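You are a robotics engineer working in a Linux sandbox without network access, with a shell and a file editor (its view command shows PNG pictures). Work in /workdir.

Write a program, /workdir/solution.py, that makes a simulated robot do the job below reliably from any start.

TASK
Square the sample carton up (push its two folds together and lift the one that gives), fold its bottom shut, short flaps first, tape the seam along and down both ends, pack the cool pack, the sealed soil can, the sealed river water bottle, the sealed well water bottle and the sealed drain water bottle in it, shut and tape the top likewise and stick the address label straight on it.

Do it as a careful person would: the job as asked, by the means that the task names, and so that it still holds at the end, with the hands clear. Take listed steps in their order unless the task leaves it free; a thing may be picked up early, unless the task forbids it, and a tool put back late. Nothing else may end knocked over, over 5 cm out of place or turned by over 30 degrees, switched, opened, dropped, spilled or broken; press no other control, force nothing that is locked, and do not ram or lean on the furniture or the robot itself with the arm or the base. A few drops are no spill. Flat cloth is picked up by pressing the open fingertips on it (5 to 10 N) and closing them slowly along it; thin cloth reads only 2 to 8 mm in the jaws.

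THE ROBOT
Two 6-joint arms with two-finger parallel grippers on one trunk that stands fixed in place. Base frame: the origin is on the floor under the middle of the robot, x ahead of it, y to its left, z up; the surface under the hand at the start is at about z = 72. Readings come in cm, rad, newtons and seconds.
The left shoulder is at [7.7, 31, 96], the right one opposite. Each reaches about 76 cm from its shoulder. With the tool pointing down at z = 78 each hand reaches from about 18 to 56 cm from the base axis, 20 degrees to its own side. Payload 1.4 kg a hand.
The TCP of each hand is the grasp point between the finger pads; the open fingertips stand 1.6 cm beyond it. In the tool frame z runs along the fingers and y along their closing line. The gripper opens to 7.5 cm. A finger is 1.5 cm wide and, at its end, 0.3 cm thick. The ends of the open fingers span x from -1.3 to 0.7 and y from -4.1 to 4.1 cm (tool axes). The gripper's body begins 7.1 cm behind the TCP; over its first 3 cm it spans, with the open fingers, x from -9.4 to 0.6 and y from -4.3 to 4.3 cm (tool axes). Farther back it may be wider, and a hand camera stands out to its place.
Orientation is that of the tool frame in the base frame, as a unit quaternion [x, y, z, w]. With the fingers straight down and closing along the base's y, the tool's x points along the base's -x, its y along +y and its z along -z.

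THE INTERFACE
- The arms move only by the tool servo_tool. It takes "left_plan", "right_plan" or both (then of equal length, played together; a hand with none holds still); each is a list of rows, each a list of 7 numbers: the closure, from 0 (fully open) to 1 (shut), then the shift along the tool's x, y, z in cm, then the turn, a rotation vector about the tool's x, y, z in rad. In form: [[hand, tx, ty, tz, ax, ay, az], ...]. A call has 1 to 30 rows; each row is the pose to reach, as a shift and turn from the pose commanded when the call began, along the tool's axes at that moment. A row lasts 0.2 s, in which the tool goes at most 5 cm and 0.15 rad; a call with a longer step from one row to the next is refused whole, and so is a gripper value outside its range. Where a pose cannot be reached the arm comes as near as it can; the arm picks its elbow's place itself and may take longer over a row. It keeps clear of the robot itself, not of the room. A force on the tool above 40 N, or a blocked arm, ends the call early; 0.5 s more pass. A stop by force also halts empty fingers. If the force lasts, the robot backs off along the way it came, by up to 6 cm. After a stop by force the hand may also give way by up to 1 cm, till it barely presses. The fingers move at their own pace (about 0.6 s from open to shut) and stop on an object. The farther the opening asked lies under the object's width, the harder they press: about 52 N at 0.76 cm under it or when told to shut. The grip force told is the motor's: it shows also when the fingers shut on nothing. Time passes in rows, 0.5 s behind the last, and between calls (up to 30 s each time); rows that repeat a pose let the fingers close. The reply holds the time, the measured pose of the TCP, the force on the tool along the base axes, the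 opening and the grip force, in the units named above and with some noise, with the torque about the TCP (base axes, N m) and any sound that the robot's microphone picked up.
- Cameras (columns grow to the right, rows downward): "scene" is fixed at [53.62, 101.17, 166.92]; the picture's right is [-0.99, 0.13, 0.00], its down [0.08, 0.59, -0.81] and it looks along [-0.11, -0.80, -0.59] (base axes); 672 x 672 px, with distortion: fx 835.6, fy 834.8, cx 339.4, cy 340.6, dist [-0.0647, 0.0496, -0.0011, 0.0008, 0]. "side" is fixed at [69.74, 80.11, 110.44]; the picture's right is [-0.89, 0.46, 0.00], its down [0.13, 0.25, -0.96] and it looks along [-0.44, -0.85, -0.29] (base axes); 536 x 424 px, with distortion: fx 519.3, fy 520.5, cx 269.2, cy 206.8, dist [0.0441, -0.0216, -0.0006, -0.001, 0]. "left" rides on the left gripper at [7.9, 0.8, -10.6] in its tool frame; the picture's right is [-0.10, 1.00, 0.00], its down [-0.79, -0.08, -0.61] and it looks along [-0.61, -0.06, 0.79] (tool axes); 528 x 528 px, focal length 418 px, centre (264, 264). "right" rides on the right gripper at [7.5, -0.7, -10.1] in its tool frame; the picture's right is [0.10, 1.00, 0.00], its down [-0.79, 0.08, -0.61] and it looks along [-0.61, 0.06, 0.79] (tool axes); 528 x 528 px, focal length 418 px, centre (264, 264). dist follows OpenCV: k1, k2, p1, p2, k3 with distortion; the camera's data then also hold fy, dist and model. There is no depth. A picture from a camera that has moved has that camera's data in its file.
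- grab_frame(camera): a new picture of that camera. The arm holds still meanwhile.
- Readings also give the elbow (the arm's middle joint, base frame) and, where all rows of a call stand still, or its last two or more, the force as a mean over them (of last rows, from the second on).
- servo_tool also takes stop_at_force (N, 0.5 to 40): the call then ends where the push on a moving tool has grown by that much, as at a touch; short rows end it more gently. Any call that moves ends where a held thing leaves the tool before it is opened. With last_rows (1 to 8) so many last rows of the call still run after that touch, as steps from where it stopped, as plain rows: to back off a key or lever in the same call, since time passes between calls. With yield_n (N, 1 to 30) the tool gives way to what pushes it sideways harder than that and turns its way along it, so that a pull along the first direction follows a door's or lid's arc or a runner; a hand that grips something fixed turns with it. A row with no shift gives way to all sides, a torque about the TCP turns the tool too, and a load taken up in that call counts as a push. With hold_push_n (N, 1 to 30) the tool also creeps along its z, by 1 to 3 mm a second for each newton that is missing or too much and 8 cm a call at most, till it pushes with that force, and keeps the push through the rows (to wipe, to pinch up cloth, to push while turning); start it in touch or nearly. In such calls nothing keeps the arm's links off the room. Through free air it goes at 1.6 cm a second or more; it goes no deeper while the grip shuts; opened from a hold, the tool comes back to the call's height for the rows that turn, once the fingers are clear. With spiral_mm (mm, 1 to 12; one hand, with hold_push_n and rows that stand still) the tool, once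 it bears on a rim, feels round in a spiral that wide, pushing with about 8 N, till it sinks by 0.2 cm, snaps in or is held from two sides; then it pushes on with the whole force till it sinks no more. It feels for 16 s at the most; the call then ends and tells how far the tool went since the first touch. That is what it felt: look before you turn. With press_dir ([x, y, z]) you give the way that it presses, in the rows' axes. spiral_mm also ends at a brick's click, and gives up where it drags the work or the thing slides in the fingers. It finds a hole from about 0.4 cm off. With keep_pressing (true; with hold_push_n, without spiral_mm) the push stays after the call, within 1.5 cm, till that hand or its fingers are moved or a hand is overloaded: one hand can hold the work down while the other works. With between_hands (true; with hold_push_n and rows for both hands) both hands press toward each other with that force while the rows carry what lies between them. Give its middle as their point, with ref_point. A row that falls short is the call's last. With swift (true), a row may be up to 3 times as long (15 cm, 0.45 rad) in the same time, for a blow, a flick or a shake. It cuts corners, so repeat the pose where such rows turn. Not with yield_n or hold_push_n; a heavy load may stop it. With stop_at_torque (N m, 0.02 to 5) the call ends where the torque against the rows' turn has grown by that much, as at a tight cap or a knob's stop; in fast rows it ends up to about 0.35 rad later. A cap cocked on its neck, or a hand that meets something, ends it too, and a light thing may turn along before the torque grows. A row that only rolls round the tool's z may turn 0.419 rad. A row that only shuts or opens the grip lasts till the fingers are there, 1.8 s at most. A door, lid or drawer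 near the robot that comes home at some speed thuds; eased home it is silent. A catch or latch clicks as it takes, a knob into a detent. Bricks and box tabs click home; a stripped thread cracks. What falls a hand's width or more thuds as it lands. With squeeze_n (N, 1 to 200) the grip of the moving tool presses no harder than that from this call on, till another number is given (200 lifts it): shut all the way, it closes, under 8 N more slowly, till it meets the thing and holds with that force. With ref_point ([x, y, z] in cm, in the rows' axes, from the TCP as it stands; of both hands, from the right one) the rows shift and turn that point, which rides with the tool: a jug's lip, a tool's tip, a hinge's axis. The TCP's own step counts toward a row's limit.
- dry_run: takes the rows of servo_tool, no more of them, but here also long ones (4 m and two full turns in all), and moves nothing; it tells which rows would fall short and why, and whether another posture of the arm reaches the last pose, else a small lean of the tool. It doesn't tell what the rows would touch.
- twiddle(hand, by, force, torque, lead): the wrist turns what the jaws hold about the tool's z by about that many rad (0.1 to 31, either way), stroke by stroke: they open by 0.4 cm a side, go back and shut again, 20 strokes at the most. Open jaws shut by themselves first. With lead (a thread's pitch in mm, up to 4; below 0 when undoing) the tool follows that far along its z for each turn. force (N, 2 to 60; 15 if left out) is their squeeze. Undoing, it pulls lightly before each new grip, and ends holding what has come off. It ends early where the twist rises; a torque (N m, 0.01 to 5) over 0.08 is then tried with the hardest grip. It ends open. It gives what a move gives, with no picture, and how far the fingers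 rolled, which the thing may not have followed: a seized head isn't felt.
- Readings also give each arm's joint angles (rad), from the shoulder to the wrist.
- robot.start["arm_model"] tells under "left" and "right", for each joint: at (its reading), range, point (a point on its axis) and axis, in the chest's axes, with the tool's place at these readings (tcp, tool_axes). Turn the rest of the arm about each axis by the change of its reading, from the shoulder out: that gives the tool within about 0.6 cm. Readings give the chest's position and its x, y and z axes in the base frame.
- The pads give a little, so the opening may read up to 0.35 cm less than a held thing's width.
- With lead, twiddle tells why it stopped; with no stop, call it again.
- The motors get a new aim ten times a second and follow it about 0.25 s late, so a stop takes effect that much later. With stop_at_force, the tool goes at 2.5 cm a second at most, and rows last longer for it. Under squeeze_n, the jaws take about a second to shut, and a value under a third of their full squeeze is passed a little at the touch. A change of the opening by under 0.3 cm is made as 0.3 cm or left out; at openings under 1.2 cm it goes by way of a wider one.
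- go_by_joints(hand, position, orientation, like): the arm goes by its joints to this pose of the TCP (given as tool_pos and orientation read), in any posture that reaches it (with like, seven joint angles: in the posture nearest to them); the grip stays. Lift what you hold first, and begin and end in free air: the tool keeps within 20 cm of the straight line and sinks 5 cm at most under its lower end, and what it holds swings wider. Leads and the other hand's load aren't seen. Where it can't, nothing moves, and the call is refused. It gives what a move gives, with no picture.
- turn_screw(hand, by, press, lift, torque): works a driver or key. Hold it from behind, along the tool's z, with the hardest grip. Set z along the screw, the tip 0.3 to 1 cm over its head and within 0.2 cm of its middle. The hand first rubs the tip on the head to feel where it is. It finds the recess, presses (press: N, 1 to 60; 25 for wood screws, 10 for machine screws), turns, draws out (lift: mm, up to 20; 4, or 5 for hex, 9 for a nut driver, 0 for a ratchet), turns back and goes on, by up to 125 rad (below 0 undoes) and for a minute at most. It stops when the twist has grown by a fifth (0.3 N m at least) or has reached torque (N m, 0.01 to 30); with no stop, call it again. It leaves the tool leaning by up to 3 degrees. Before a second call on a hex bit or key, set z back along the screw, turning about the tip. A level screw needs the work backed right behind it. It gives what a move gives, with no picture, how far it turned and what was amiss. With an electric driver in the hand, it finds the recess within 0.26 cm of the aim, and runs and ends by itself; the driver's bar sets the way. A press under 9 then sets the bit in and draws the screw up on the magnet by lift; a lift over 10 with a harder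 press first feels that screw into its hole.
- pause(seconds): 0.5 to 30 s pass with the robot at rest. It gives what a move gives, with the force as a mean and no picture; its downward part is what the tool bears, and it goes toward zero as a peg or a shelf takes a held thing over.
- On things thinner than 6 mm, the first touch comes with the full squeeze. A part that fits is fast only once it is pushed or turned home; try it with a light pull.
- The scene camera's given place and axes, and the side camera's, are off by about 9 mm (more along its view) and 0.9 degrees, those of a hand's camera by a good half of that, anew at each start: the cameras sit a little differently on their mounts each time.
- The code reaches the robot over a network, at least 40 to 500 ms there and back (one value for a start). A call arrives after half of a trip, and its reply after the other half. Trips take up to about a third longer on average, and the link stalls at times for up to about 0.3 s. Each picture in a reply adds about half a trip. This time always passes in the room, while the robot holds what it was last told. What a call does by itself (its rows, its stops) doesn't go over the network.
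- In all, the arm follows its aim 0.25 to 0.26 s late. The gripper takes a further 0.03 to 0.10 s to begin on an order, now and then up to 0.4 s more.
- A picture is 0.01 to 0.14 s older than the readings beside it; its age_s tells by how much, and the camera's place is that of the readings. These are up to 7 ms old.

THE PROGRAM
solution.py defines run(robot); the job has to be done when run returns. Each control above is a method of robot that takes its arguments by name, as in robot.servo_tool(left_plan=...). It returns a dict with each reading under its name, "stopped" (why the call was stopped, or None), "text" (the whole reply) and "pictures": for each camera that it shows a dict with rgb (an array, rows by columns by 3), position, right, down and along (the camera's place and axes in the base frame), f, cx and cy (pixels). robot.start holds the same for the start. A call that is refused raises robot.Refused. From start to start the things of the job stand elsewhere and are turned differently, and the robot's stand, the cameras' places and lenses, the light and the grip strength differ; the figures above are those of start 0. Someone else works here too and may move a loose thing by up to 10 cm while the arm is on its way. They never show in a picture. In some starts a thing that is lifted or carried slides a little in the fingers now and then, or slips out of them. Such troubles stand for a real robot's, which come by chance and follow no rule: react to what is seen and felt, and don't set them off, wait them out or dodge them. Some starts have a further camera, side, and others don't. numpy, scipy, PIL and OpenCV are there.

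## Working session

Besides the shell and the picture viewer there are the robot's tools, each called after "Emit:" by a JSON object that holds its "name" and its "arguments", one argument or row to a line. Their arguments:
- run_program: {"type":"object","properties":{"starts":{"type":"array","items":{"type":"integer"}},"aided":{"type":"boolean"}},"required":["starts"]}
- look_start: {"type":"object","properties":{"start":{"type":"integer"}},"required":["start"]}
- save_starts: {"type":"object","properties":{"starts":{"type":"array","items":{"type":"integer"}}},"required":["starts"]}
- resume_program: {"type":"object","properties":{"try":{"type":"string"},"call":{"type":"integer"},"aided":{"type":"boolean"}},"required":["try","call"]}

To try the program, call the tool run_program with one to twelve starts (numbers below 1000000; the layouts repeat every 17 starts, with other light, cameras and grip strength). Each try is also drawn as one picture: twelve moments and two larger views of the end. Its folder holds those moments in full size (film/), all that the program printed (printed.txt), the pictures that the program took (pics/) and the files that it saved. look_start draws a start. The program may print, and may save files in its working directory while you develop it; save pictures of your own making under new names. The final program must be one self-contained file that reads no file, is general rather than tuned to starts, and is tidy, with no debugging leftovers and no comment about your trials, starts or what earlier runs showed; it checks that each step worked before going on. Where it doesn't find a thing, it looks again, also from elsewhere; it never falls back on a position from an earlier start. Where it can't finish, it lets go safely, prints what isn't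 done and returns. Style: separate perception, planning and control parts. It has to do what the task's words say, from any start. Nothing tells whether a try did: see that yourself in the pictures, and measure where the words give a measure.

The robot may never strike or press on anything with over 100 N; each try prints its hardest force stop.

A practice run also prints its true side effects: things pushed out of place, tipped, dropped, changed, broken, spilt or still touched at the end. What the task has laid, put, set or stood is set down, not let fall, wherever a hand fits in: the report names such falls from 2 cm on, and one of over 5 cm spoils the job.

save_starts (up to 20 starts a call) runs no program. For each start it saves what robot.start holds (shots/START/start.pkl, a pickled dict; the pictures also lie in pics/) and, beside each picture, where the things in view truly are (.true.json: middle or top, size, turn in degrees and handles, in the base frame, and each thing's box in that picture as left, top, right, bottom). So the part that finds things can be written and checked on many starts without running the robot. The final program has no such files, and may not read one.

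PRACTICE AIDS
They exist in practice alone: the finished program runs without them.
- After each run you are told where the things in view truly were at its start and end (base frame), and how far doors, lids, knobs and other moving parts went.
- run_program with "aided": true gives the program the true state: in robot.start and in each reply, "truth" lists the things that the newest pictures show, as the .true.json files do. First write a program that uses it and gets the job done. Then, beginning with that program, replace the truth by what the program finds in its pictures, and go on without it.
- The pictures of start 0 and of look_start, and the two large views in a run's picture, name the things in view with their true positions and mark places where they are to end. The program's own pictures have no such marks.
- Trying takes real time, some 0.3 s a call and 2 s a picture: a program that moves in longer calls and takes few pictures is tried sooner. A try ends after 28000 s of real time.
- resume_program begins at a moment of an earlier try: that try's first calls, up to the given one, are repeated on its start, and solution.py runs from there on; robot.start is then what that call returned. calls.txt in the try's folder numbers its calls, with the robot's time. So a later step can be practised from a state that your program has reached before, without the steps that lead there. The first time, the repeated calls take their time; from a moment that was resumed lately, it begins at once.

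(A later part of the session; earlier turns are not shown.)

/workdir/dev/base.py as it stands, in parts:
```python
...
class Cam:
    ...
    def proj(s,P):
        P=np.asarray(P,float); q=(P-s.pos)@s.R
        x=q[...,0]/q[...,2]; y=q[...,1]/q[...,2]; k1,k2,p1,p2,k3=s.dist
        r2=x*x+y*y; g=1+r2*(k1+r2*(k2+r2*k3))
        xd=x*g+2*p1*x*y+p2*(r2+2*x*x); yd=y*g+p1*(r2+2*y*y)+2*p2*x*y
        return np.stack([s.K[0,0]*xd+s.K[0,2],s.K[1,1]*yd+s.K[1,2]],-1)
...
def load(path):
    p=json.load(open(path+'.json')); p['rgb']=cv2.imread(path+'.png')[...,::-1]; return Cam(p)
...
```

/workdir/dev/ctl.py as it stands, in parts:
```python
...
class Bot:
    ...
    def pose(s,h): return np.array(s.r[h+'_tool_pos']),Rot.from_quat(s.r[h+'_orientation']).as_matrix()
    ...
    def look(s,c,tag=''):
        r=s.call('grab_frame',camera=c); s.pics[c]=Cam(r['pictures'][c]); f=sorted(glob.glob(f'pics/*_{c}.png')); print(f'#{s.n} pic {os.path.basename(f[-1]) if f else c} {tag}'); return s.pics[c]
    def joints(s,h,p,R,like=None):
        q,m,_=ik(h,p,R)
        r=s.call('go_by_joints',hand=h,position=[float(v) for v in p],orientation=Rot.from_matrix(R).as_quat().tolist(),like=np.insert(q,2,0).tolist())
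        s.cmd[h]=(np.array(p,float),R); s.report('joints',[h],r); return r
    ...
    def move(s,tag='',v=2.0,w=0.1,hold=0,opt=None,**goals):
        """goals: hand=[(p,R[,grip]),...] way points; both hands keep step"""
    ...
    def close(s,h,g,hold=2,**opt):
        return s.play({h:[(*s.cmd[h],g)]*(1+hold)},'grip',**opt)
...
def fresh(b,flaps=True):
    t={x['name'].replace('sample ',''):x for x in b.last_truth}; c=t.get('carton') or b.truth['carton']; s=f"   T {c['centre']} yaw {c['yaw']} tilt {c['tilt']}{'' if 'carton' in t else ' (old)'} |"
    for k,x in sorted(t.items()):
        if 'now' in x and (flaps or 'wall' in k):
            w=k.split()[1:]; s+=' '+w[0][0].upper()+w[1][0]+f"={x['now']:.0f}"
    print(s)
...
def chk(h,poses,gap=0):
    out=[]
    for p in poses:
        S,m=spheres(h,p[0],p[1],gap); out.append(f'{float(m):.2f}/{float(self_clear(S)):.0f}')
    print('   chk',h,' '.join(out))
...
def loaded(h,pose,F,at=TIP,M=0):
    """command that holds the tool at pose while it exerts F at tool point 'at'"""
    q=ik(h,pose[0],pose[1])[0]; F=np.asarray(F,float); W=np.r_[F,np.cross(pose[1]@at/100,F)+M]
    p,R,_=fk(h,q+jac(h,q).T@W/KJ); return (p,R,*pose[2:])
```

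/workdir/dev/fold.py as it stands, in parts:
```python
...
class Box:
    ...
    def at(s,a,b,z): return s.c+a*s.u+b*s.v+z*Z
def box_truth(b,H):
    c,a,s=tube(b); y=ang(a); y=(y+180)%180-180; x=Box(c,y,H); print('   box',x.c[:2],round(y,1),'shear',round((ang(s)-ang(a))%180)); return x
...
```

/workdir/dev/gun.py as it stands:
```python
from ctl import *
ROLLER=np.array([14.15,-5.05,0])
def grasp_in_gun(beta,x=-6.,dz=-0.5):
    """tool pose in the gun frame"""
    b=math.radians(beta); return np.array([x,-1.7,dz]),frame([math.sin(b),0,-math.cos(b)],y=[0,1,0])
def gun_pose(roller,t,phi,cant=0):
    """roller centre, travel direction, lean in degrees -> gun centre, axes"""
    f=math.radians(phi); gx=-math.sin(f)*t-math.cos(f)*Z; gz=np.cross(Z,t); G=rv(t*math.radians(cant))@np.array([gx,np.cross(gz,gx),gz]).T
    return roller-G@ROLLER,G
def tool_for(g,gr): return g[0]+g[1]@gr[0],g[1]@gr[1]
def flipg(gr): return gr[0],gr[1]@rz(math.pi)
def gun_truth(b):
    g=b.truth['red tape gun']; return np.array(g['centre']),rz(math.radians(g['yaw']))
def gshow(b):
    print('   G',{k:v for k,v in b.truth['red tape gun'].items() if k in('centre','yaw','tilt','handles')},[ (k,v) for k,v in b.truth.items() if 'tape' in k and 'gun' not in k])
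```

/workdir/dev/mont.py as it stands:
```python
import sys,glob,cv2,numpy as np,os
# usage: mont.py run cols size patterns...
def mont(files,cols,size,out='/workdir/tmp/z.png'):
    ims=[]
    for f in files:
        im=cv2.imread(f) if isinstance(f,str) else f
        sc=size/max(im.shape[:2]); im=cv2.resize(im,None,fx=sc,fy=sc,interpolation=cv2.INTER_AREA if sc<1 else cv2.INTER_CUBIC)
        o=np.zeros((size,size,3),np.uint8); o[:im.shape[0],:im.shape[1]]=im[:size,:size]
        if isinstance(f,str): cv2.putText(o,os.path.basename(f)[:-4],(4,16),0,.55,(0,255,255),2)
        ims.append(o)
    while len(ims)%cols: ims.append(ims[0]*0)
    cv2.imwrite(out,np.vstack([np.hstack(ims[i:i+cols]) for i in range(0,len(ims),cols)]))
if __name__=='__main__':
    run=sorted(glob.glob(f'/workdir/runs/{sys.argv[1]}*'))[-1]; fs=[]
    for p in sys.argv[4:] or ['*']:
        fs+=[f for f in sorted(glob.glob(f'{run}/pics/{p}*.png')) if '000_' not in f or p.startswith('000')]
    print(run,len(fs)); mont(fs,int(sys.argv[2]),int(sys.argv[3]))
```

```bash
cd /workdir; dev/lg | grep -v pic; python3 dev/mont.py 0 3 420
```

```text
/workdir/runs/036_start7
resumed 033 116 t 198.1 198.1
   box [42.8  -2.15] -69.9 shear 92
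#117  L p29.6,11.2,96.9 d0.2,0.1,0.5 a1 F1,0,1 g4.5 
#118  L p29.7,9.3,95.7 d-0.2,0.1,-0.3 a0 F-0,1,-1 g4.5 
#119  L p31.2,5.2,95.7 d-0.3,0.2,-0.4 a1 F-1,1,-0 g4.5 
#120 grip L p31.4,5.1,95.8 d-0.1,0.2,-0.3 a0 F-1,1,0 g0.2 
   T [34.7, -5.4, 85.2] yaw -71.0 tilt 90 | Bb=33 Bw=88 Fb=-2 Ft=1 Lb=88 Lt=-1 Lw=92 Rb=82 Rw=92
#121  L p37.4,7.1,91.2 d0.5,-0.2,1.2 a5 F-2,1,4 g0.3 
   T [34.7, -5.2, 85.1] yaw -71.0 tilt 90 | Bb=27 Bt=0 Bw=92 Fb=77 Ft=1 Lb=89 Lt=-1 Lw=88 Rb=89
   box [42.5 -2.8] -71.6 shear 89
#123  L p35.7,6.1,94.4 d0.0,0.1,-0.4 a1 F1,0,-2 g0.2 
#124 grip L p35.6,6.0,94.6 d0.0,-0.0,-0.2 a1 F1,0,-1 g2.6 
#125  L p34.0,11.0,94.9 d0.3,-0.2,-0.1 a0 F1,-1,-1 g2.6 
   T [34.7, -5.6, 85.1] yaw -73.0 tilt 90 | Bb=27 Bw=91 Fb=39 Ft=1 Lb=87 Lt=-1 Lw=89 Rb=85 Rw=89
   box [42.55 -3.3 ] -73.2 shear 90
#126  R p40.4,-3.4,102.1 d0.1,0.0,-0.6 a1 F1,1,-0 g0.0 
#127 joints R p36.3,-7.0,103.2 d0.1,0.1,-0.1 a1 F1,1,0 g0.0 
#128  L p46.7,2.6,97.1 d0.1,0.2,0.5 a1 F1,0,2 g0.0 | R p37.0,-6.6,97.4 d-0.1,0.2,0.5 a0 F0,0,1 g0.0 
#130  L p45.7,2.1,95.8 d1.0,0.1,0.5 a2 F4,-1,1 g0.0 | R p37.9,-6.4,95.8 d-0.7,0.0,-0.2 a2 F-3,-1,-1 g0.0 
   T [34.2, -5.9, 85.1] yaw -73.0 tilt 90 | Bb=38 Bw=90 Fb=39 Ft=1 Lb=86 Lw=90 Rb=86 Rw=90
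     l r5.8 a36 s3.0
     r r5.7 a37 s0.9
#131  L p44.7,1.7,94.7 d2.1,-0.2,1.8 a6 F4,0,2 g0.0 | R p38.9,-6.2,94.9 d-0.7,0.3,0.6 a2 F-3,-0,2 g0.0 
   T [34.2, -6.0, 85.1] yaw -73.0 tilt 90 | Bb=53 Bw=90 Fb=52 Ft=1 Lb=87 Lw=90 Rb=87 Rw=90
     l r5.7 a51 s2.9
     r r5.7 a51 s0.9
#132  L p44.0,1.6,93.4 d2.9,-0.8,3.2 a9 F2,1,4 g0.0 | R p39.7,-6.0,93.5 d0.1,0.9,1.7 a3 F-2,-0,4 g0.0 
   T [34.2, -6.0, 85.1] yaw -73.0 tilt 90 | Bb=67 Bw=90 Fb=68 Ft=1 Lb=88 Lw=90 Rb=88 Rw=90
     l r5.6 a66 s3.0
     r r5.6 a68 s1.0
#133  L p43.2,1.6,91.2 d2.6,-2.0,4.6 a10 F1,-1,8 g0.0 | R p40.0,-5.8,91.1 d2.5,2.1,3.5 a9 F-1,-1,7 g0.0 
   T [34.0, -6.0, 85.1] yaw -73.0 tilt 90 | Bb=90 Bw=90 Fb=90 Ft=2 Lb=90 Lw=90 Rb=90 Rw=90
     l r5.9 a89 s3.3
     r r5.6 a92 s1.0
#135  L p42.0,1.4,90.9 d6.6,-4.5,8.1 a23 F3,-0,15 g4.2 
   T [33.5, -6.2, 85.1] yaw -73.0 tilt 90 | Bb=90 Bw=90 Fb=90 Ft=6 Lb=90 Lw=90 Rb=90 Rw=90
#136  R p41.8,-10.6,99.7 d-0.0,-0.0,-0.9 a1 F-1,0,-1 g0.0 
   T [33.5, -6.2, 85.1] yaw -73.0 tilt 90 | Bb=90 Bw=90 Fb=90 Lb=90 Lt=-1 Lw=90 Rb=90 Rw=90
/workdir/runs/036_start7 5
```

```bash
cd /workdir
cat runs/011_start7/exp_copy.py; dev/lg 011 | grep -v pic; cat runs/016_start7/exp_copy.py; dev/lg 016 | grep -v pic; tail -3 runs/036_start7/calls.txt | cut -c1-150
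```

```text
from gun import *
def main(b):
    g=gun_truth(b); gr=grasp_in_gun(20,x=-7.5); p,R=tool_for(g,gr)
    b.joints('right',p+10*Z,R); b.close('right',0.3,hold=0); b.move(right=(p,R),v=1.5,hold=2); b.look('right'); b.close('right',1); gshow(b)
    p2=np.array([38,-26,p[2]]); R2=rz(math.radians(-90))@R
    b.move(right=[(p+.7*Z,R),(p2+.7*Z,R2),(p2,R2)],v=1,hold=2); gshow(b)
    b.close('right',0.3); b.move(right=(p2+10*Z,R2)); b.look('right'); gshow(b)
    g=gun_truth(b); gr=flipg(grasp_in_gun(10,x=-5.2,dz=-0.6)); p,R=tool_for(g,gr); print(ik('right',p,R)[1])
    b.joints('right',p+10*Z,R); b.look('right'); b.move(right=(p,R),v=1.5,hold=2); b.look('right'); b.close('right',1); gshow(b)
    b.move(right=(p+10*Z,R),v=1,hold=4); gshow(b); b.look('right'); print(b.r['right_moment'],b.r['right_grasp_force']); b.look('scene')
    b.call('pause',seconds=5); gshow(b); b.mem['gr']=gr
/workdir/runs/011_start7
#1 joints R p37.5,-30.8,84.9 d0.4,-0.2,0.5 a1 F2,0,2 g7.5 
#2 grip R p37.3,-30.8,84.7 d0.2,-0.2,0.3 a1 F1,-0,1 g5.3 
#3  R p37.4,-30.7,74.9 d0.3,-0.1,0.5 a1 F-0,0,1 g5.3 
#5 grip R p37.4,-30.7,74.9 d0.3,-0.1,0.5 a1 F-0,-0,2 g2.2 
   G {'centre': [44.2, -27.7, 74.9], 'yaw': 10.0, 'tilt': 0, 'foot_top_z': [72.0, 77.8], 'handles': [[35.3, -31.1, 74.9]]} []
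#6  R p38.6,-27.0,75.1 d0.6,-1.0,0.7 a4 F-0,-1,4 g2.2 
   G {'centre': [41.9, -33.7, 75.1], 'yaw': -78.0, 'tilt': 3, 'foot_top_z': [71.8, 78.4], 'handles': [[38.2, -24.9, 74.9]]} []
#7 grip R p38.6,-26.2,75.0 d0.6,-0.2,0.6 a2 F-1,-0,2 g5.3 
#8  R p37.7,-26.4,84.0 d-0.3,-0.4,-0.4 a1 F-1,-1,-2 g5.3 
   G {'centre': [41.8, -33.7, 74.9], 'yaw': -77.0, 'tilt': 0, 'foot_top_z': [72.0, 77.8], 'handles': [[38.1, -24.9, 74.9]]} []
0.5121331421996711
#10 joints R p39.1,-29.2,84.8 d0.1,-0.2,0.5 a1 F0,-1,1 g5.3 
#12  R p39.2,-29.2,74.9 d0.2,-0.2,0.6 a1 F0,-0,1 g5.3 
#14 grip R p39.2,-29.2,74.9 d0.2,-0.2,0.6 a1 F1,1,4 g2.2 
   G {'centre': [41.9, -33.7, 74.9], 'yaw': -78.0, 'tilt': 0, 'foot_top_z': [72.0, 77.9], 'handles': [[38.2, -24.9, 74.9]]} []
#15  R p37.8,-28.7,82.8 d-1.2,0.3,-1.5 a4 F-0,-0,-6 g2.2 
   G {'centre': [40.5, -33.0, 82.3], 'yaw': -77.0, 'tilt': 4, 'foot_top_z': [78.4, 86.3], 'handles': [[36.7, -24.3, 83.0]]} []
[0.21, 0.17, 0.01] 59.4
   G {'centre': [40.6, -33.0, 82.4], 'yaw': -77.0, 'tilt': 4, 'foot_top_z': [78.4, 86.4], 'handles': [[36.7, -24.3, 83.0]]} []
from gun import *
def main(b):
    gr=b.mem['gr']; t=rz(math.radians(115))[:,0]; c=np.array([43.,4,73.])
    T=lambda s,dz,phi,k=0: tool_for(gun_pose(c+s*t+(dz+1.2)*Z,t,phi,k),gr)
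    p,R=b.cmd['right']; b.move(right=(p+12*Z,R),left=(np.array([30,55,110.]),DOWN))
    b.joints('right',*T(-10,12,45)); gshow(b)
    b.move(right=T(-10,4,45),v=1,hold=2); b.look('side'); gshow(b)
    for dz,k in ((0,0),(-2,4),(-4,7),(-7,11)): b.move(right=T(-10,dz,45,k),v=.5,hold=2); gshow(b)
    b.look('side')
    for s in (-4,4): b.move(right=T(s,-7,45,11),v=.3,hold=2); gshow(b); b.look('side'); b.look('scene')
    b.move(right=T(4,9,45),v=.5,hold=2); gshow(b); b.look('scene'); b.look('side'); show(b,0)
/workdir/runs/016_start7
resumed 011 18 t 31.1 31.1
#19  R p38.1,-28.6,89.9 d-0.9,0.4,-6.4 a4 F-1,-1,-6 g2.2 | L p22.7,54.9,103.0 d-7.3,-0.1,-7.0 a1 F-1,-1,-1 g7.5 
    ! left hand out of reach, approached as far as the arm can: row 6 (row 6: joint 4 at its end (1 is at the shoulder); short by 2.1 cm and 0.0 rad)
#20 joints R p42.3,5.7,100.1 d-0.6,0.3,-2.2 a4 F-0,-1,-2 g2.2 
   G {'centre': [43.7, 1.8, 98.2], 'yaw': -64.0, 'tilt': 87, 'handles': [[40.2, 8.8, 103.6]]} []
#21  R p42.4,5.5,92.0 d-0.6,0.0,-2.2 a4 F-0,0,-3 g2.2 
   G {'centre': [43.8, 1.4, 90.1], 'yaw': -65.0, 'tilt': 87, 'handles': [[40.4, 8.5, 95.5]]} []
#23  R p42.6,5.5,89.5 d-0.4,0.1,-0.8 a2 F-1,-1,1 g2.2 
   G {'centre': [44.1, 1.4, 87.7], 'yaw': -64.0, 'tilt': 89, 'handles': [[40.6, 8.4, 93.1]]} []
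#24  R p43.9,5.8,89.2 d-0.1,-0.1,1.0 a1 F-1,-1,1 g2.2 
   G {'centre': [45.3, 1.6, 87.6], 'yaw': -66.0, 'tilt': 88, 'handles': [[41.9, 8.8, 92.8]]} []
#25  R p45.1,6.3,88.9 d0.4,-0.0,2.9 a4 F-2,-2,5 g2.2 
   G {'centre': [46.5, 1.8, 87.4], 'yaw': -67.0, 'tilt': 87, 'handles': [[43.2, 9.2, 92.5]]} []
#26  R p46.9,7.0,88.3 d1.1,0.3,5.5 a8 F-2,-2,9 g2.2 
   G {'centre': [48.3, 2.4, 87.1], 'yaw': -68.0, 'tilt': 87, 'handles': [[45.1, 10.0, 91.8]]} []
#28  R p45.1,11.0,87.7 d1.9,-1.2,4.8 a9 F0,-4,9 g2.2 
   G {'centre': [46.7, 6.0, 86.6], 'yaw': -71.0, 'tilt': 85, 'handles': [[43.7, 14.1, 90.7]]} []
#31  R p41.4,17.4,87.1 d1.5,-2.0,4.3 a12 F0,-4,9 g2.2 
   G {'centre': [42.9, 12.3, 86.1], 'yaw': -74.0, 'tilt': 82, 'handles': [[40.2, 20.8, 89.5]]} []
#34  R p37.2,18.5,93.7 d-0.2,0.2,-3.6 a4 F2,4,-6 g2.2 
#35  R p36.9,18.3,95.5 d-0.1,0.2,-3.7 a4 F1,2,-5 g2.2 
   G {'centre': [38.6, 14.2, 93.2], 'yaw': -65.0, 'tilt': 87, 'handles': [[35.1, 21.3, 98.5]]} []
   T carton [36.3, 14.1, 72.2] yaw -70.0 tilt 0 | rw=2 bw=178 lw=2
136 244.0 s servo_tool
137 244.2 s grab_frame
138 244.5 s grab_frame
```

View /workdir/tmp/z.png

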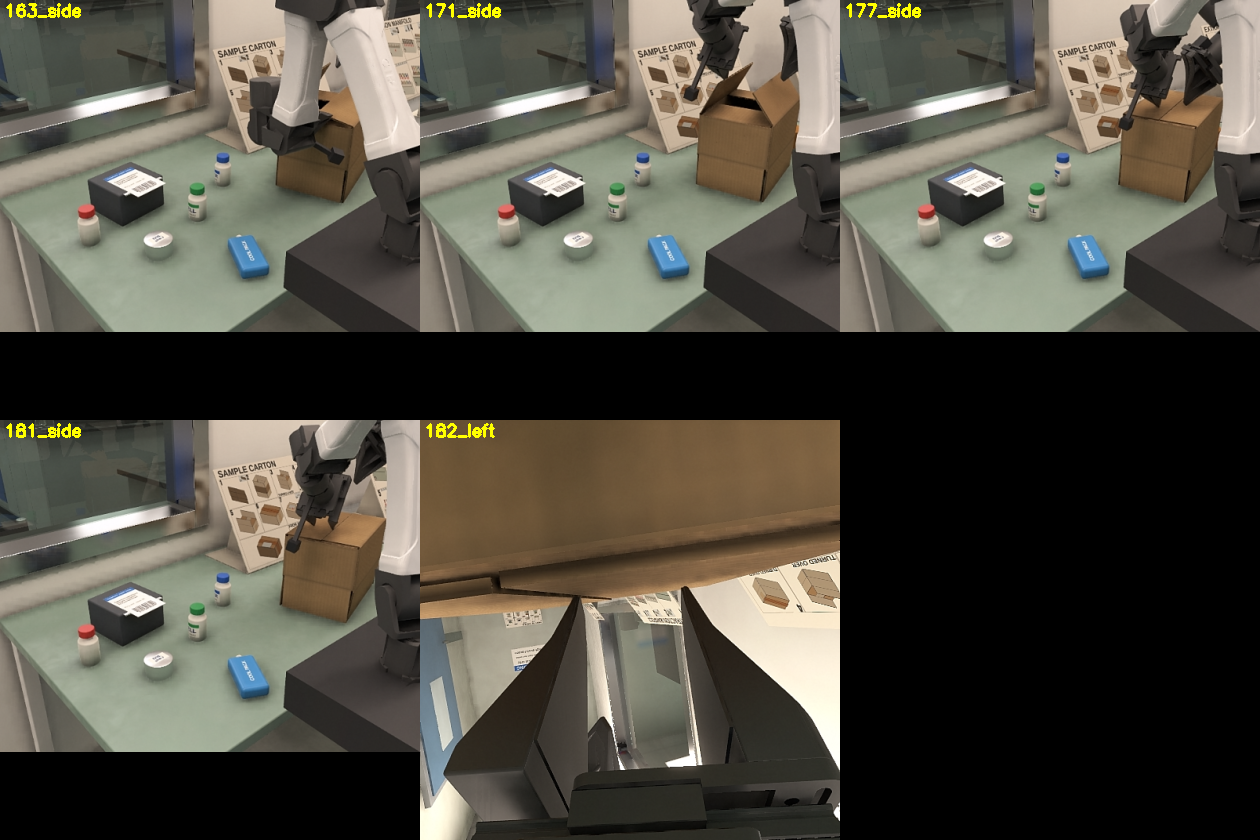

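```bash
cd /workdir; ls runs/00[2-9]*/pics runs/01[0-6]*/pics | head -150 | tr '\n' ' '; ls tmp
```

```text
runs/002_start9/pics: 000_left.json 000_left.png 000_right.json 000_right.png 000_scene.json 000_scene.png 000_side.json 000_side.png 002_right.json 002_right.png  runs/003_start9/pics: 000_left.json 000_left.png 000_right.json 000_right.png 000_scene.json 000_scene.png 000_side.json 000_side.png 002_scene.json 002_scene.png 003_right.json 003_right.png 005_scene.json 005_scene.png 006_right.json 006_right.png 008_scene.json 008_scene.png 010_scene.json 010_scene.png 012_right.json 012_right.png 014_right.json 014_right.png 017_right.json 017_right.png 019_right.json 019_right.png 020_scene.json 020_scene.png  runs/004_start7/pics: 000_left.json 000_left.png 000_right.json 000_right.png 000_scene.json 000_scene.png 000_side.json 000_side.png 006_left.json 006_left.png 007_right.json 007_right.png 014_left.json 014_left.png 015_right.json 015_right.png 020_scene.json 020_scene.png 021_side.json 021_side.png 025_scene.json 025_scene.png 026_side.json 026_side.png 031_scene.json 031_scene.png 032_side.json 032_side.png  runs/005_start7/pics: 032_side.json 032_side.png 045_side.json 045_side.png 055_side.json 055_side.png  runs/006_start7/pics: 033_side.json 033_side.png 040_side.json 040_side.png 048_side.json 048_side.png 057_side.json 057_side.png  runs/007_start7/pics: 033_side.json 033_side.png 037_side.json 037_side.png 040_side.json 040_side.png 044_side.json 044_side.png 047_side.json 047_side.png 051_side.json 051_side.png 055_side.json 055_side.png  runs/008_start7/pics: 033_side.json 033_side.png  runs/009_start7/pics: 033_side.json 033_side.png 051_side.json 051_side.png  runs/010_start7/pics: 033_side.json 033_side.png 046_side.json 046_side.png 057_side.json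 057_side.png  runs/011_start7/pics: 000_left.json 000_left.png 000_right.json 000_right.png 000_scene.json 000_scene.png 000_side.json 000_side.png 004_right.json 004_right.png 011_right.json 011_right.png 014_right.json 014_right.png 016_right.json 016_right.png 020_right.json 020_right.png 021_scene.json 021_scene.png  runs/012_start7/pics: 029_left.json fitk.py
m0.png
m1.png
m2.png
z.png
```

```bash
cd /workdir; python3 - <<'E'
import sys; sys.path.insert(0,'dev')
from mont import mont
import glob
mont(['runs/003_start9/pics/'+x+'_right.png' for x in ('003','006','012','014','017','019')],3,500)
E
```

```text
(no output)
```

View /workdir/tmp/z.png

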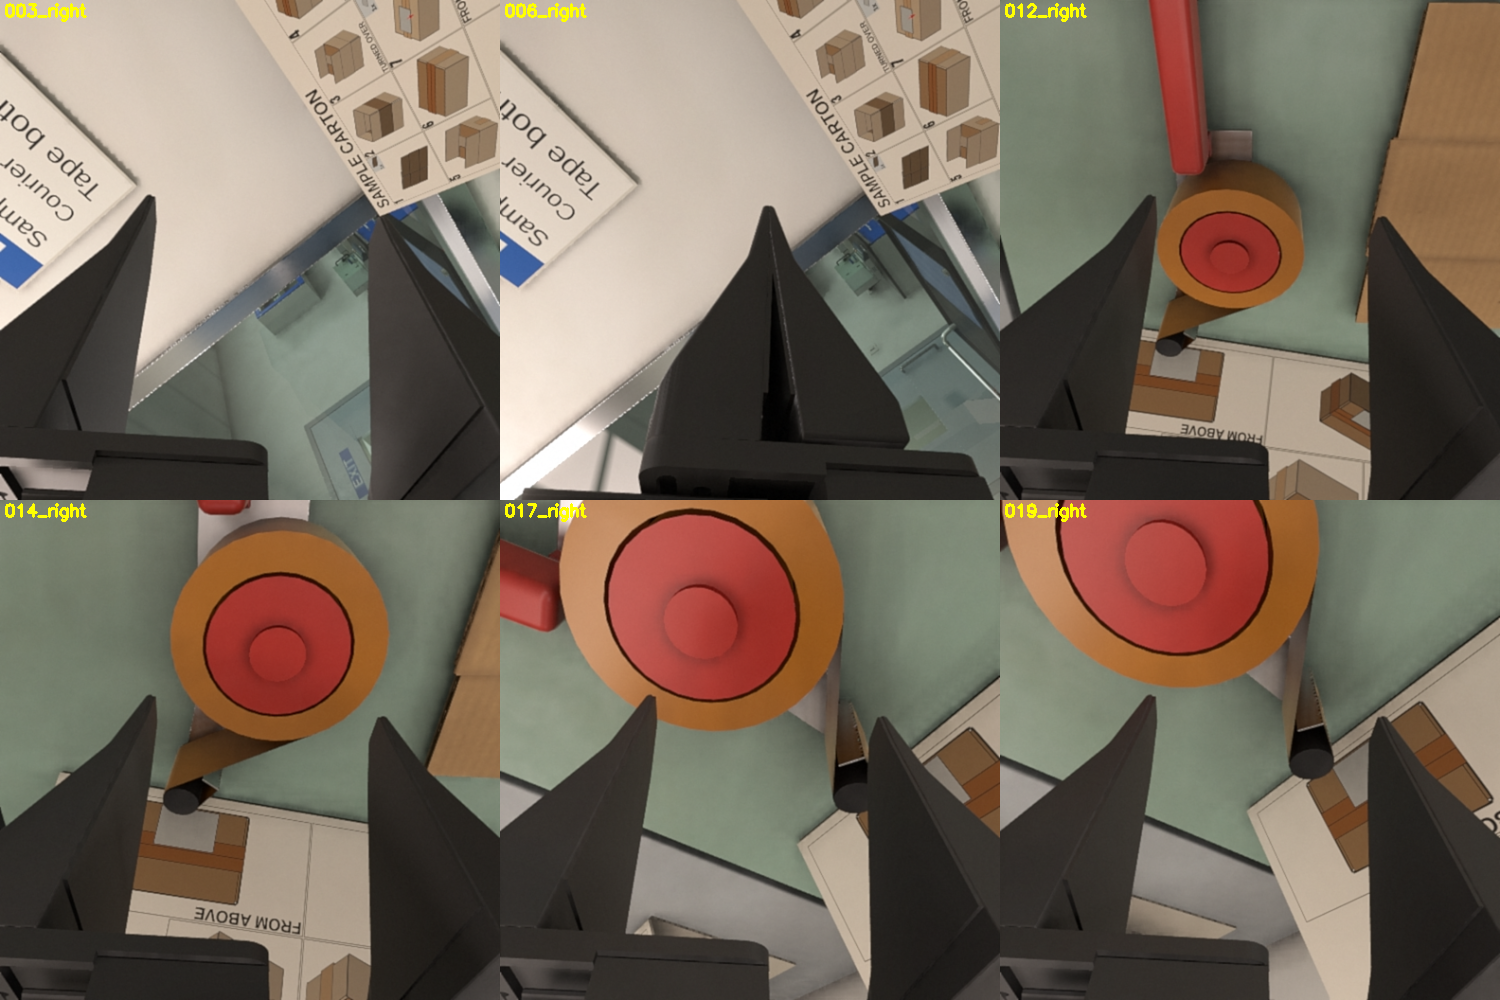

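```bash
cd /workdir; cat >> dev/gun.py <<'E'
def gload(h,g,gr,F=np.zeros(3),w=4.):
    """command for gun pose g, with the roller exerting F"""
    p,R=tool_for(g,gr); com=g[0]+g[1]@[2.5,0,0]; rol=g[0]+g[1]@ROLLER
    return loaded(h,(p,R),F+w*Z,at=np.zeros(3),M=(np.cross(com-p,w*Z)+np.cross(rol-p,F))/100)
def groll(b,x,gr,h='right'):
    p,R=b.pose(h); G=R@gr[1].T; c=p-G@gr[0]; r=c+G@ROLLER-x.c; t=-x.u
    print(f'     roller u{r@x.u:.1f} v{r@x.v:.1f} z{r[2]:.1f} phi{math.degrees(math.atan2(-G[:,0]@t,-G[2,0])):.0f} cant{math.degrees(math.asin(G[2,2])):.0f} yaw{math.degrees(math.asin(G[:,2]@t)):.0f}', [(np.array(g['centre'])-c).round(1) for g in b.last_truth if 'gun' in g['name']], [g for g in b.last_truth if 'tape' in g['name'] and 'gun' not in g['name']])
E
cat > dev/exp.py <<'E'
from gun import *
from fold import *
def main(b):
    x=box_truth(b,18.1); u,v=x.u,x.v; U=x.yaw; H=x.H; b.mem['box']=x
    g=gun_truth(b); gr=grasp_in_gun(20,x=-7.5); p,R=tool_for(g,gr)
    b.move(right=(b.cmd['right'][0]+12*u,None))
    b.joints('right',p+14*Z,R); b.close('right',0.3,hold=0); b.move(right=(p,R),v=1.5,hold=2); b.close('right',1); gshow(b)
    p2=np.array([37,-30,p[2]]); R2=rz(math.radians(-90))@R
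    b.move(right=[(p+.7*Z,R),(p2+.7*Z,R2),(p2,R2)],v=1,hold=2); gshow(b)
    b.close('right',0.3); b.move(right=(p2+10*Z,R2)); b.look('right'); gshow(b)
    g=gun_truth(b); gr=flipg(grasp_in_gun(15,x=-5.2,dz=-0.6)); p,R=tool_for(g,gr); print(ik('right',p,R)[1])
    b.joints('right',p+10*Z,R); b.move(right=(p-.5*Z,R),v=1.5,hold=2); b.close('right',1); gshow(b)
    P,Q=b.pose('right'); g=gun_truth(b); gr=(g[1].T@(P-g[0]),g[1].T@Q); b.mem['gr']=gr; print(gr)
    b.move(right=(p+16*Z,R),v=1,hold=2); gshow(b)
    t=-u; T=lambda a,z,phi,F=np.zeros(3): gload('right',gun_pose(x.at(a,0,z),t,phi),gr,F)
    for a,z,phi in ((17,14,25),(12.7,13,25),(12.7,19.3,25),(0,19.3,25),(-12.7,19.3,25),(-12.7,13,25),(-12.7,13,0),(-12.7,13,45),(12.7,13,-30)): chk('right',[T(a,z,phi)],2.2)
    b.joints('right',*T(18,15,20)); groll(b,x,gr); b.look('scene'); b.look('side'); b.look('right')
E
echo "036 138" > dev/resume.txt; python3 dev/dry.py | grep -v "^     "
```

```text
resumed 036 138 t 244.0 244.0
   box [41.3  -3.75] -72.6 shear 90
-0.8164104929116744
  WARN #148 {'rik': -8.2}
  WARN #149 {'rik': -8.2}
  WARN #150 {'rik': -8.2}
(array([-5.2, -1.7, -1.1]), array([[ 0.97,  0.  ,  0.26],
  WARN #151 {'rik': -8.2}
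   chk right 0.78/13
   chk right 0.79/13
   chk right 1.01/13
   chk right 0.73/13
   chk right 0.53/13
   chk right 0.53/12
   chk right 0.84/13
   chk right 0.34/11
   chk right 0.75/13
dry done
```

Emit:
{"name": "resume_program", "arguments": {
  "try": "036_start7",
  "call": 138,
  "aided": true
}}

```text
start 7: the program ran to its end; ended at 275 s after 17 calls; force stops 0; side effects: pk carton back bottom is still touched; pk carton front bottom is still touched; pk gun is still touched; picture: runs/037_start7/film.png
truly, at the start (base frame, cm): sample carton middle [36.3, 14.1, 72.2], turned -70.0 degrees; cool pack middle [31.0, 35.9, 73.2], turned -28.0 degrees; sample carton inside top [32.1, 12.6, 80.3], turned -70.0 degrees; sealed soil can middle [43.6, 46.7, 73.6], turned -84.0 degrees; sealed river water bottle middle [56.0, 19.3, 75.8], turned 133.0 degrees; sealed well water bottle middle [48.2, 33.5, 75.8], turned 167.0 degrees; sealed drain water bottle middle [55.4, 54.7, 75.8], turned 44.0 degrees; address label middle [58.8, 42.0, 79.5], turned -82.0 degrees; red tape gun middle [44.2, -27.6, 74.9], turned 10.0 degrees; sample carton right bottom flap middle [34.6, -7.2, 72.5], turned to -0.0 degrees (shut 90.0, open 0.0); sample carton back bottom flap middle [33.1, -4.0, 73.1], turned to 0.0 degrees (shut 90.0, open 0.0); sample carton right wall middle [42.9, -4.3, 72.5], turned to 2.0 degrees (shut 90.0, open 0.0); sample carton back wall middle [41.7, -1.0, 73.1], turned to 178.0 degrees (shut 90.0, open 0.0)
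truly, at the end (base frame, cm): sample carton middle [33.4, -6.2, 85.1], turned -73.0 degrees; cool pack middle [31.0, 35.9, 73.2], turned -28.0 degrees; sample carton inside top [41.2, -3.8, 89.6], turned -73.0 degrees; sealed soil can middle [43.6, 46.7, 73.6], turned -84.0 degrees; sealed river water bottle middle [56.0, 19.3, 75.8], turned 133.0 degrees; sealed well water bottle middle [48.2, 33.5, 75.8], turned 167.0 degrees; sealed drain water bottle middle [55.4, 54.7, 75.8], turned 44.0 degrees; address label middle [58.8, 42.0, 79.5], turned -82.0 degrees; sample carton left bottom flap middle [39.0, 3.5, 89.8], turned to 90.0 degrees (shut 90.0, open 0.0); sample carton back bottom flap middle [45.2, -2.5, 90.2], turned to 90.3 degrees (shut 90.0, open 0.0); red tape gun middle [46.6, -20.5, 103.2], turned -63.0 degrees; sample carton front bottom flap middle [37.3, -5.0, 90.2], turned to 89.6 degrees (shut 90.0, open 0.0); sample carton left wall middle [37.8, 7.4, 85.1], turned to 89.9 degrees (shut 90.0, open 0.0); sample carton back wall middle [49.1, -1.3, 85.1], turned to 90.1 degrees (shut 90.0, open 0.0); sample carton right bottom flap middle [43.5, -11.0, 89.8], turned to 90.0 degrees (shut 90.0, open 0.0); sample carton left top flap middle [37.8, 7.5, 76.4], turned to -1.1 degrees (shut 90.0, open 0.0)
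truly, parts that move: sample carton right bottom flap turns from 90 (shut) to 0 (open) degrees: -0 at the start, -0 to 90 on the way, 90 at the end; sample carton back bottom flap turns from 90 (shut) to 0 (open) degrees: 0 at the start, 0 to 90.3 on the way, 90.3 at the end; sample carton right wall turns from 90 (shut) to 0 (open) degrees: 2 at the start, 2 to 92.1 on the way, 89.9 at the end; sample carton back wall turns from 90 (shut) to 0 (open) degrees: 178 at the start, 87.9 to 178 on the way, 90.1 at the end; sample carton left bottom flap turns from 90 (shut) to 0 (open) degrees: 88.7 at the start, 86.1 to 90 on the way, 90 at the end; sample carton left wall turns from 90 (shut) to 0 (open) degrees: 92.1 at the start, 88.5 to 92.1 on the way, 89.9 at the end; sample carton front bottom flap turns from 90 (shut) to 0 (open) degrees: -1.4 at the start, -1.5 to 90.3 on the way, 89.6 at the end; sample carton left top flap turns from 90 (shut) to 0 (open) degrees: -1.1 at the start, -1.1 to -1.1 on the way, -1.1 at the end
```

```bash
cd /workdir; dev/lg | grep -v pic; python3 dev/mont.py 0 2 520
```

```text
/workdir/runs/037_start7
resumed 036 138 t 244.0 244.5
   box [41.3  -3.75] -72.6 shear 90
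#139  R p45.3,-21.9,100.7 d-0.1,0.1,0.2 a0 F-2,0,-0 g0.0 
#140 joints R p37.3,-30.7,88.3 d0.0,0.2,-0.1 a1 F4,-1,1 g0.0 
#141 grip R p37.3,-30.8,88.3 d0.0,0.1,-0.1 a1 F2,-0,-0 g5.3 
#142  R p37.5,-30.8,74.6 d0.3,0.1,0.2 a1 F-0,0,2 g5.3 
#143 grip R p37.6,-30.9,74.5 d0.3,-0.0,0.1 a0 F-0,0,2 g2.2 
   G {'centre': [44.3, -27.7, 74.9], 'yaw': 11.0, 'tilt': 0, 'handles': [[35.4, -31.2, 74.9]]} []
#144  R p37.5,-30.6,75.0 d0.5,-0.6,0.6 a4 F-1,0,2 g2.2 
   G {'centre': [40.9, -37.0, 75.2], 'yaw': -76.0, 'tilt': 3, 'handles': [[37.0, -28.3, 75.1]]} []
#145 grip R p37.5,-30.1,74.7 d0.5,-0.1,0.3 a2 F-1,0,1 g5.3 
#146  R p36.6,-30.1,84.0 d-0.4,-0.1,-0.4 a1 F-0,-1,-2 g5.3 
   G {'centre': [40.9, -36.9, 74.9], 'yaw': -76.0, 'tilt': 0, 'handles': [[36.9, -28.3, 74.9]]} []
0.4412553313326375
#148 joints R p38.1,-32.5,84.8 d0.2,-0.2,0.5 a1 F-2,-0,1 g5.3 
#149  R p38.2,-32.4,74.2 d0.2,-0.1,0.4 a1 F-0,0,1 g5.3 
#150 grip R p38.2,-32.4,74.2 d0.2,-0.1,0.4 a1 F0,0,2 g2.2 
   G {'centre': [41.0, -36.9, 74.9], 'yaw': -77.0, 'tilt': 0, 'handles': [[37.2, -28.2, 74.9]]} []
(array([-5.06, -1.69, -0.69]), array([[ 0.96,  0.01,  0.27],
       [ 0.01, -1.  ,  0.01],
       [ 0.27, -0.01, -0.96]]))
#151  R p36.9,-31.8,88.6 d-1.1,0.4,-1.7 a4 F0,0,-6 g2.2 
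   G {'centre': [39.7, -36.3, 88.6], 'yaw': -76.0, 'tilt': 5, 'handles': [[35.7, -27.7, 89.5]]} []
   chk right 0.77/13
   chk right 0.78/13
   chk right 1.00/13
   chk right 0.71/13
   chk right 0.50/13
   chk right 0.50/12
   chk right 0.82/13
   chk right 0.32/11
   chk right 0.75/13
#152 joints R p46.6,-17.2,106.8 d-0.4,0.2,-3.1 a6 F2,1,-2 g2.2 
     roller u17.7 v0.7 z15.6 phi20 cant-1 yaw-1 [array([-0.4,  0.1,  0.7])] []
/workdir/runs/037_start7 5
```

View /workdir/tmp/z.png

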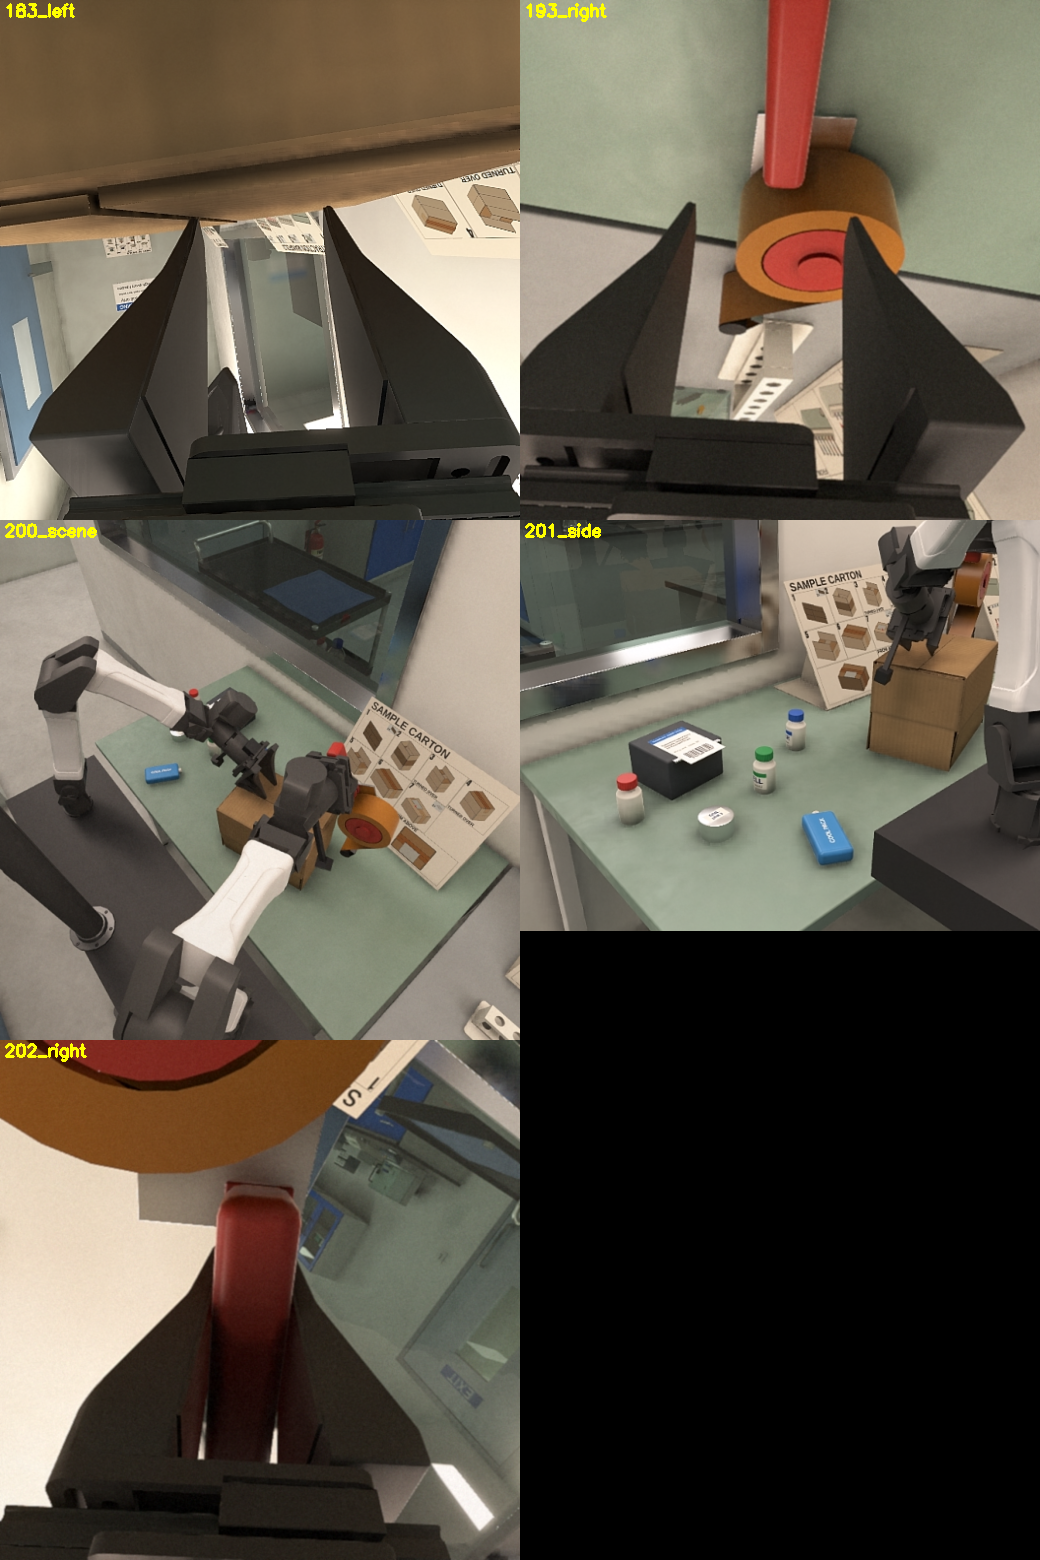

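```bash
cd /workdir; cat > dev/exp.py <<'E'
from gun import *
from fold import *
def main(b):
    x=b.mem['box']; u,v=x.u,x.v; H=x.H; gr=b.mem['gr']; t=-u
    T=lambda a,z,phi,F=np.zeros(3): gload('right',gun_pose(x.at(a,-.4,z-.7),t,phi),gr,F)
    def go(*ps,pic=0,v=.5):
        b.move(right=list(ps),v=v,hold=2); groll(b,x,gr); fresh(b)
        if pic: b.look('scene')
    go(T(15,13.5,15),v=1); go(T(12.8,13.5,15),T(12.8,13.5,15,5*t),pic=1)
    go(T(12.8,17.5,15,5*t),pic=1)
    go(T(12.5,19,15,4*t-4*Z),T(11.3,19.5,20,1*t-7*Z),T(9,19.5,25,-8*Z),pic=1)
    go(T(5,19.5,25,-8*Z),pic=1)
E
echo "037 155" > dev/resume.txt; tail -1 runs/037_start7/calls.txt; python3 dev/dry.py | grep -v "^     "
```

```text
155 274.8 s grab_frame
resumed 037 155 t 274.1 274.1
dry done
```

Emit:
{"name": "resume_program", "arguments": {
  "try": "037_start7",
  "call": 155,
  "aided": true
}}

```text
start 7: the program ran to its end; ended at 292 s after 9 calls; force stops 0; side effects: pk carton back bottom is still touched; pk carton front bottom is still touched; pk gun is still touched; picture: runs/038_start7/film.png
truly, at the start (base frame, cm): sample carton middle [36.3, 14.1, 72.2], turned -70.0 degrees; cool pack middle [31.0, 35.9, 73.2], turned -28.0 degrees; sample carton inside top [32.1, 12.6, 80.3], turned -70.0 degrees; sealed soil can middle [43.6, 46.7, 73.6], turned -84.0 degrees; sealed river water bottle middle [56.0, 19.3, 75.8], turned 133.0 degrees; sealed well water bottle middle [48.2, 33.5, 75.8], turned 167.0 degrees; sealed drain water bottle middle [55.4, 54.7, 75.8], turned 44.0 degrees; address label middle [58.8, 42.0, 79.5], turned -82.0 degrees; red tape gun middle [44.2, -27.6, 74.9], turned 10.0 degrees; sample carton right bottom flap middle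 [34.6, -7.2, 72.5], turned to -0.0 degrees (shut 90.0, open 0.0); sample carton back bottom flap middle [33.1, -4.0, 73.1], turned to 0.0 degrees (shut 90.0, open 0.0); sample carton right wall middle [42.9, -4.3, 72.5], turned to 2.0 degrees (shut 90.0, open 0.0); sample carton back wall middle [41.7, -1.0, 73.1], turned to 178.0 degrees (shut 90.0, open 0.0)
truly, at the end (base frame, cm): sample carton middle [33.4, -6.2, 85.1], turned -73.0 degrees; cool pack middle [31.0, 35.9, 73.2], turned -28.0 degrees; sample carton inside top [41.2, -3.7, 89.6], turned -73.0 degrees; sealed soil can middle [43.6, 46.7, 73.6], turned -84.0 degrees; sealed river water bottle middle [56.0, 19.3, 75.8], turned 133.0 degrees; sealed well water bottle middle [48.2, 33.5, 75.8], turned 167.0 degrees; sealed drain water bottle middle [55.4, 54.7, 75.8], turned 44.0 degrees; address label middle [58.8, 42.0, 79.5], turned -82.0 degrees; sample carton left bottom flap middle [38.9, 3.5, 89.8], turned to 90.0 degrees (shut 90.0, open 0.0); sample carton back bottom flap middle [45.1, -2.5, 90.2], turned to 90.3 degrees (shut 90.0, open 0.0); sample carton front bottom flap middle [37.2, -5.0, 90.2], turned to 89.6 degrees (shut 90.0, open 0.0); red tape gun middle [40.8, -13.0, 102.5], turned -86.0 degrees; sample carton left wall middle [37.7, 7.4, 85.1], turned to 89.9 degrees (shut 90.0, open 0.0); sample carton back wall middle [49.0, -1.3, 85.1], turned to 90.1 degrees (shut 90.0, open 0.0); sample carton right bottom flap middle [43.4, -11.0, 89.8], turned to 90.0 degrees (shut 90.0, open 0.0); sample carton left top flap middle [37.7, 7.5, 76.4], turned to -1.1 degrees (shut 90.0, open 0.0)
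truly, parts that move: sample carton right bottom flap turns from 90 (shut) to 0 (open) degrees: -0 at the start, -0 to 90 on the way, 90 at the end; sample carton back bottom flap turns from 90 (shut) to 0 (open) degrees: 0 at the start, 0 to 90.3 on the way, 90.3 at the end; sample carton right wall turns from 90 (shut) to 0 (open) degrees: 2 at the start, 2 to 89.9 on the way, 89.9 at the end; sample carton back wall turns from 90 (shut) to 0 (open) degrees: 178 at the start, 90.1 to 178 on the way, 90.1 at the end; sample carton left bottom flap turns from 90 (shut) to 0 (open) degrees: 90 at the start, 90 to 90 on the way, 90 at the end; sample carton front bottom flap turns from 90 (shut) to 0 (open) degrees: 89.6 at the start, 89.6 to 89.6 on the way, 89.6 at the end; sample carton left wall turns from 90 (shut) to 0 (open) degrees: 89.9 at the start, 89.9 to 89.9 on the way, 89.9 at the end; sample carton left top flap turns from 90 (shut) to 0 (open) degrees: -1.1 at the start, -1.1 to -1.1 on the way, -1.1 at the end
```

```bash
cd /workdir; dev/lg | grep -v pic; cat > dev/crop.py <<'E'
import sys,glob; sys.path.insert(0,'/workdir/dev')
from mont import *; from base import load
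# crop.py run cam x y z halfwidth(cm) cols size
run=sorted(glob.glob(f'/workdir/runs/{sys.argv[1]}*'))[-1]; P=np.array(sys.argv[3:6],float); ims=[]
for f in sorted(glob.glob(f'{run}/pics/*_{sys.argv[2]}.png')):
    c=load(f[:-4]); uv=c.proj(P); s=int(c.K[0,0]*float(sys.argv[6])/np.linalg.norm(P-c.pos)); im=cv2.getRectSubPix(cv2.imread(f),(2*s,2*s),tuple(map(float,uv))); ims.append(im)
mont(ims,int(sys.argv[7]),int(sys.argv[8]))
E
python3 dev/crop.py 0 scene 44 -12 90 17 2 480
```

```text
/workdir/runs/038_start7
resumed 037 155 t 274.1 274.8
#156  R p45.5,-16.4,104.1 d-0.9,-0.2,-3.8 a7 F1,-0,-3 g2.2 
     roller u15.1 v-0.6 z12.7 phi15 cant1 yaw-0 [array([-0.3,  0.1,  0.7])] []
   T [33.4, -6.2, 85.1] yaw -73.0 tilt 90 | Bb=90 Bw=90 Fb=90 Lb=90 Lt=-1 Lw=90 Rb=90
#157  R p44.6,-14.3,104.1 d-0.3,-3.6,-4.5 a13 F-0,-6,-4 g2.2 
     roller u12.5 v-0.8 z12.6 phi14 cant0 yaw0 [array([-0.4, -0.3,  0.6])] []
   T [33.4, -6.2, 85.1] yaw -73.0 tilt 90 | Bb=90 Bw=90 Fb=90 Lb=90 Lt=-1 Lw=90 Rb=90
#159  R p44.8,-14.2,107.0 d0.1,-3.4,-5.6 a14 F0,-5,-7 g2.2 
    ! heard: rip
     roller u12.5 v-1.0 z15.5 phi14 cant1 yaw0 [array([-0.3, -0.2,  0.6])] []
   T [33.4, -6.2, 85.1] yaw -73.0 tilt 90 | Bb=90 Bw=90 Fb=90 Lb=90 Lt=-1 Lw=90 Rb=90
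#161  R p42.2,-10.1,105.1 d0.0,-2.6,-1.8 a7 F1,-6,-4 g2.2 
     roller u13.2 v-4.9 z15.2 phi31 cant9 yaw3 [array([-0.2, -0.1,  0.4])] []
   T [33.4, -6.2, 85.1] yaw -73.0 tilt 90 | Bb=90 Bw=90 Fb=90 Lb=90 Lt=-1 Lw=90 Rb=90
#163  R p41.3,-8.3,105.0 d0.2,-4.6,-2.0 a13 F1,-8,-3 g2.2 
     roller u12.7 v-5.8 z16.0 phi37 cant9 yaw7 [array([-0.2, -0.2,  0.4])] []
   T [33.4, -6.2, 85.1] yaw -73.0 tilt 90 | Bb=90 Bw=90 Fb=90 Lb=90 Lt=-1 Lw=90 Rb=90
```

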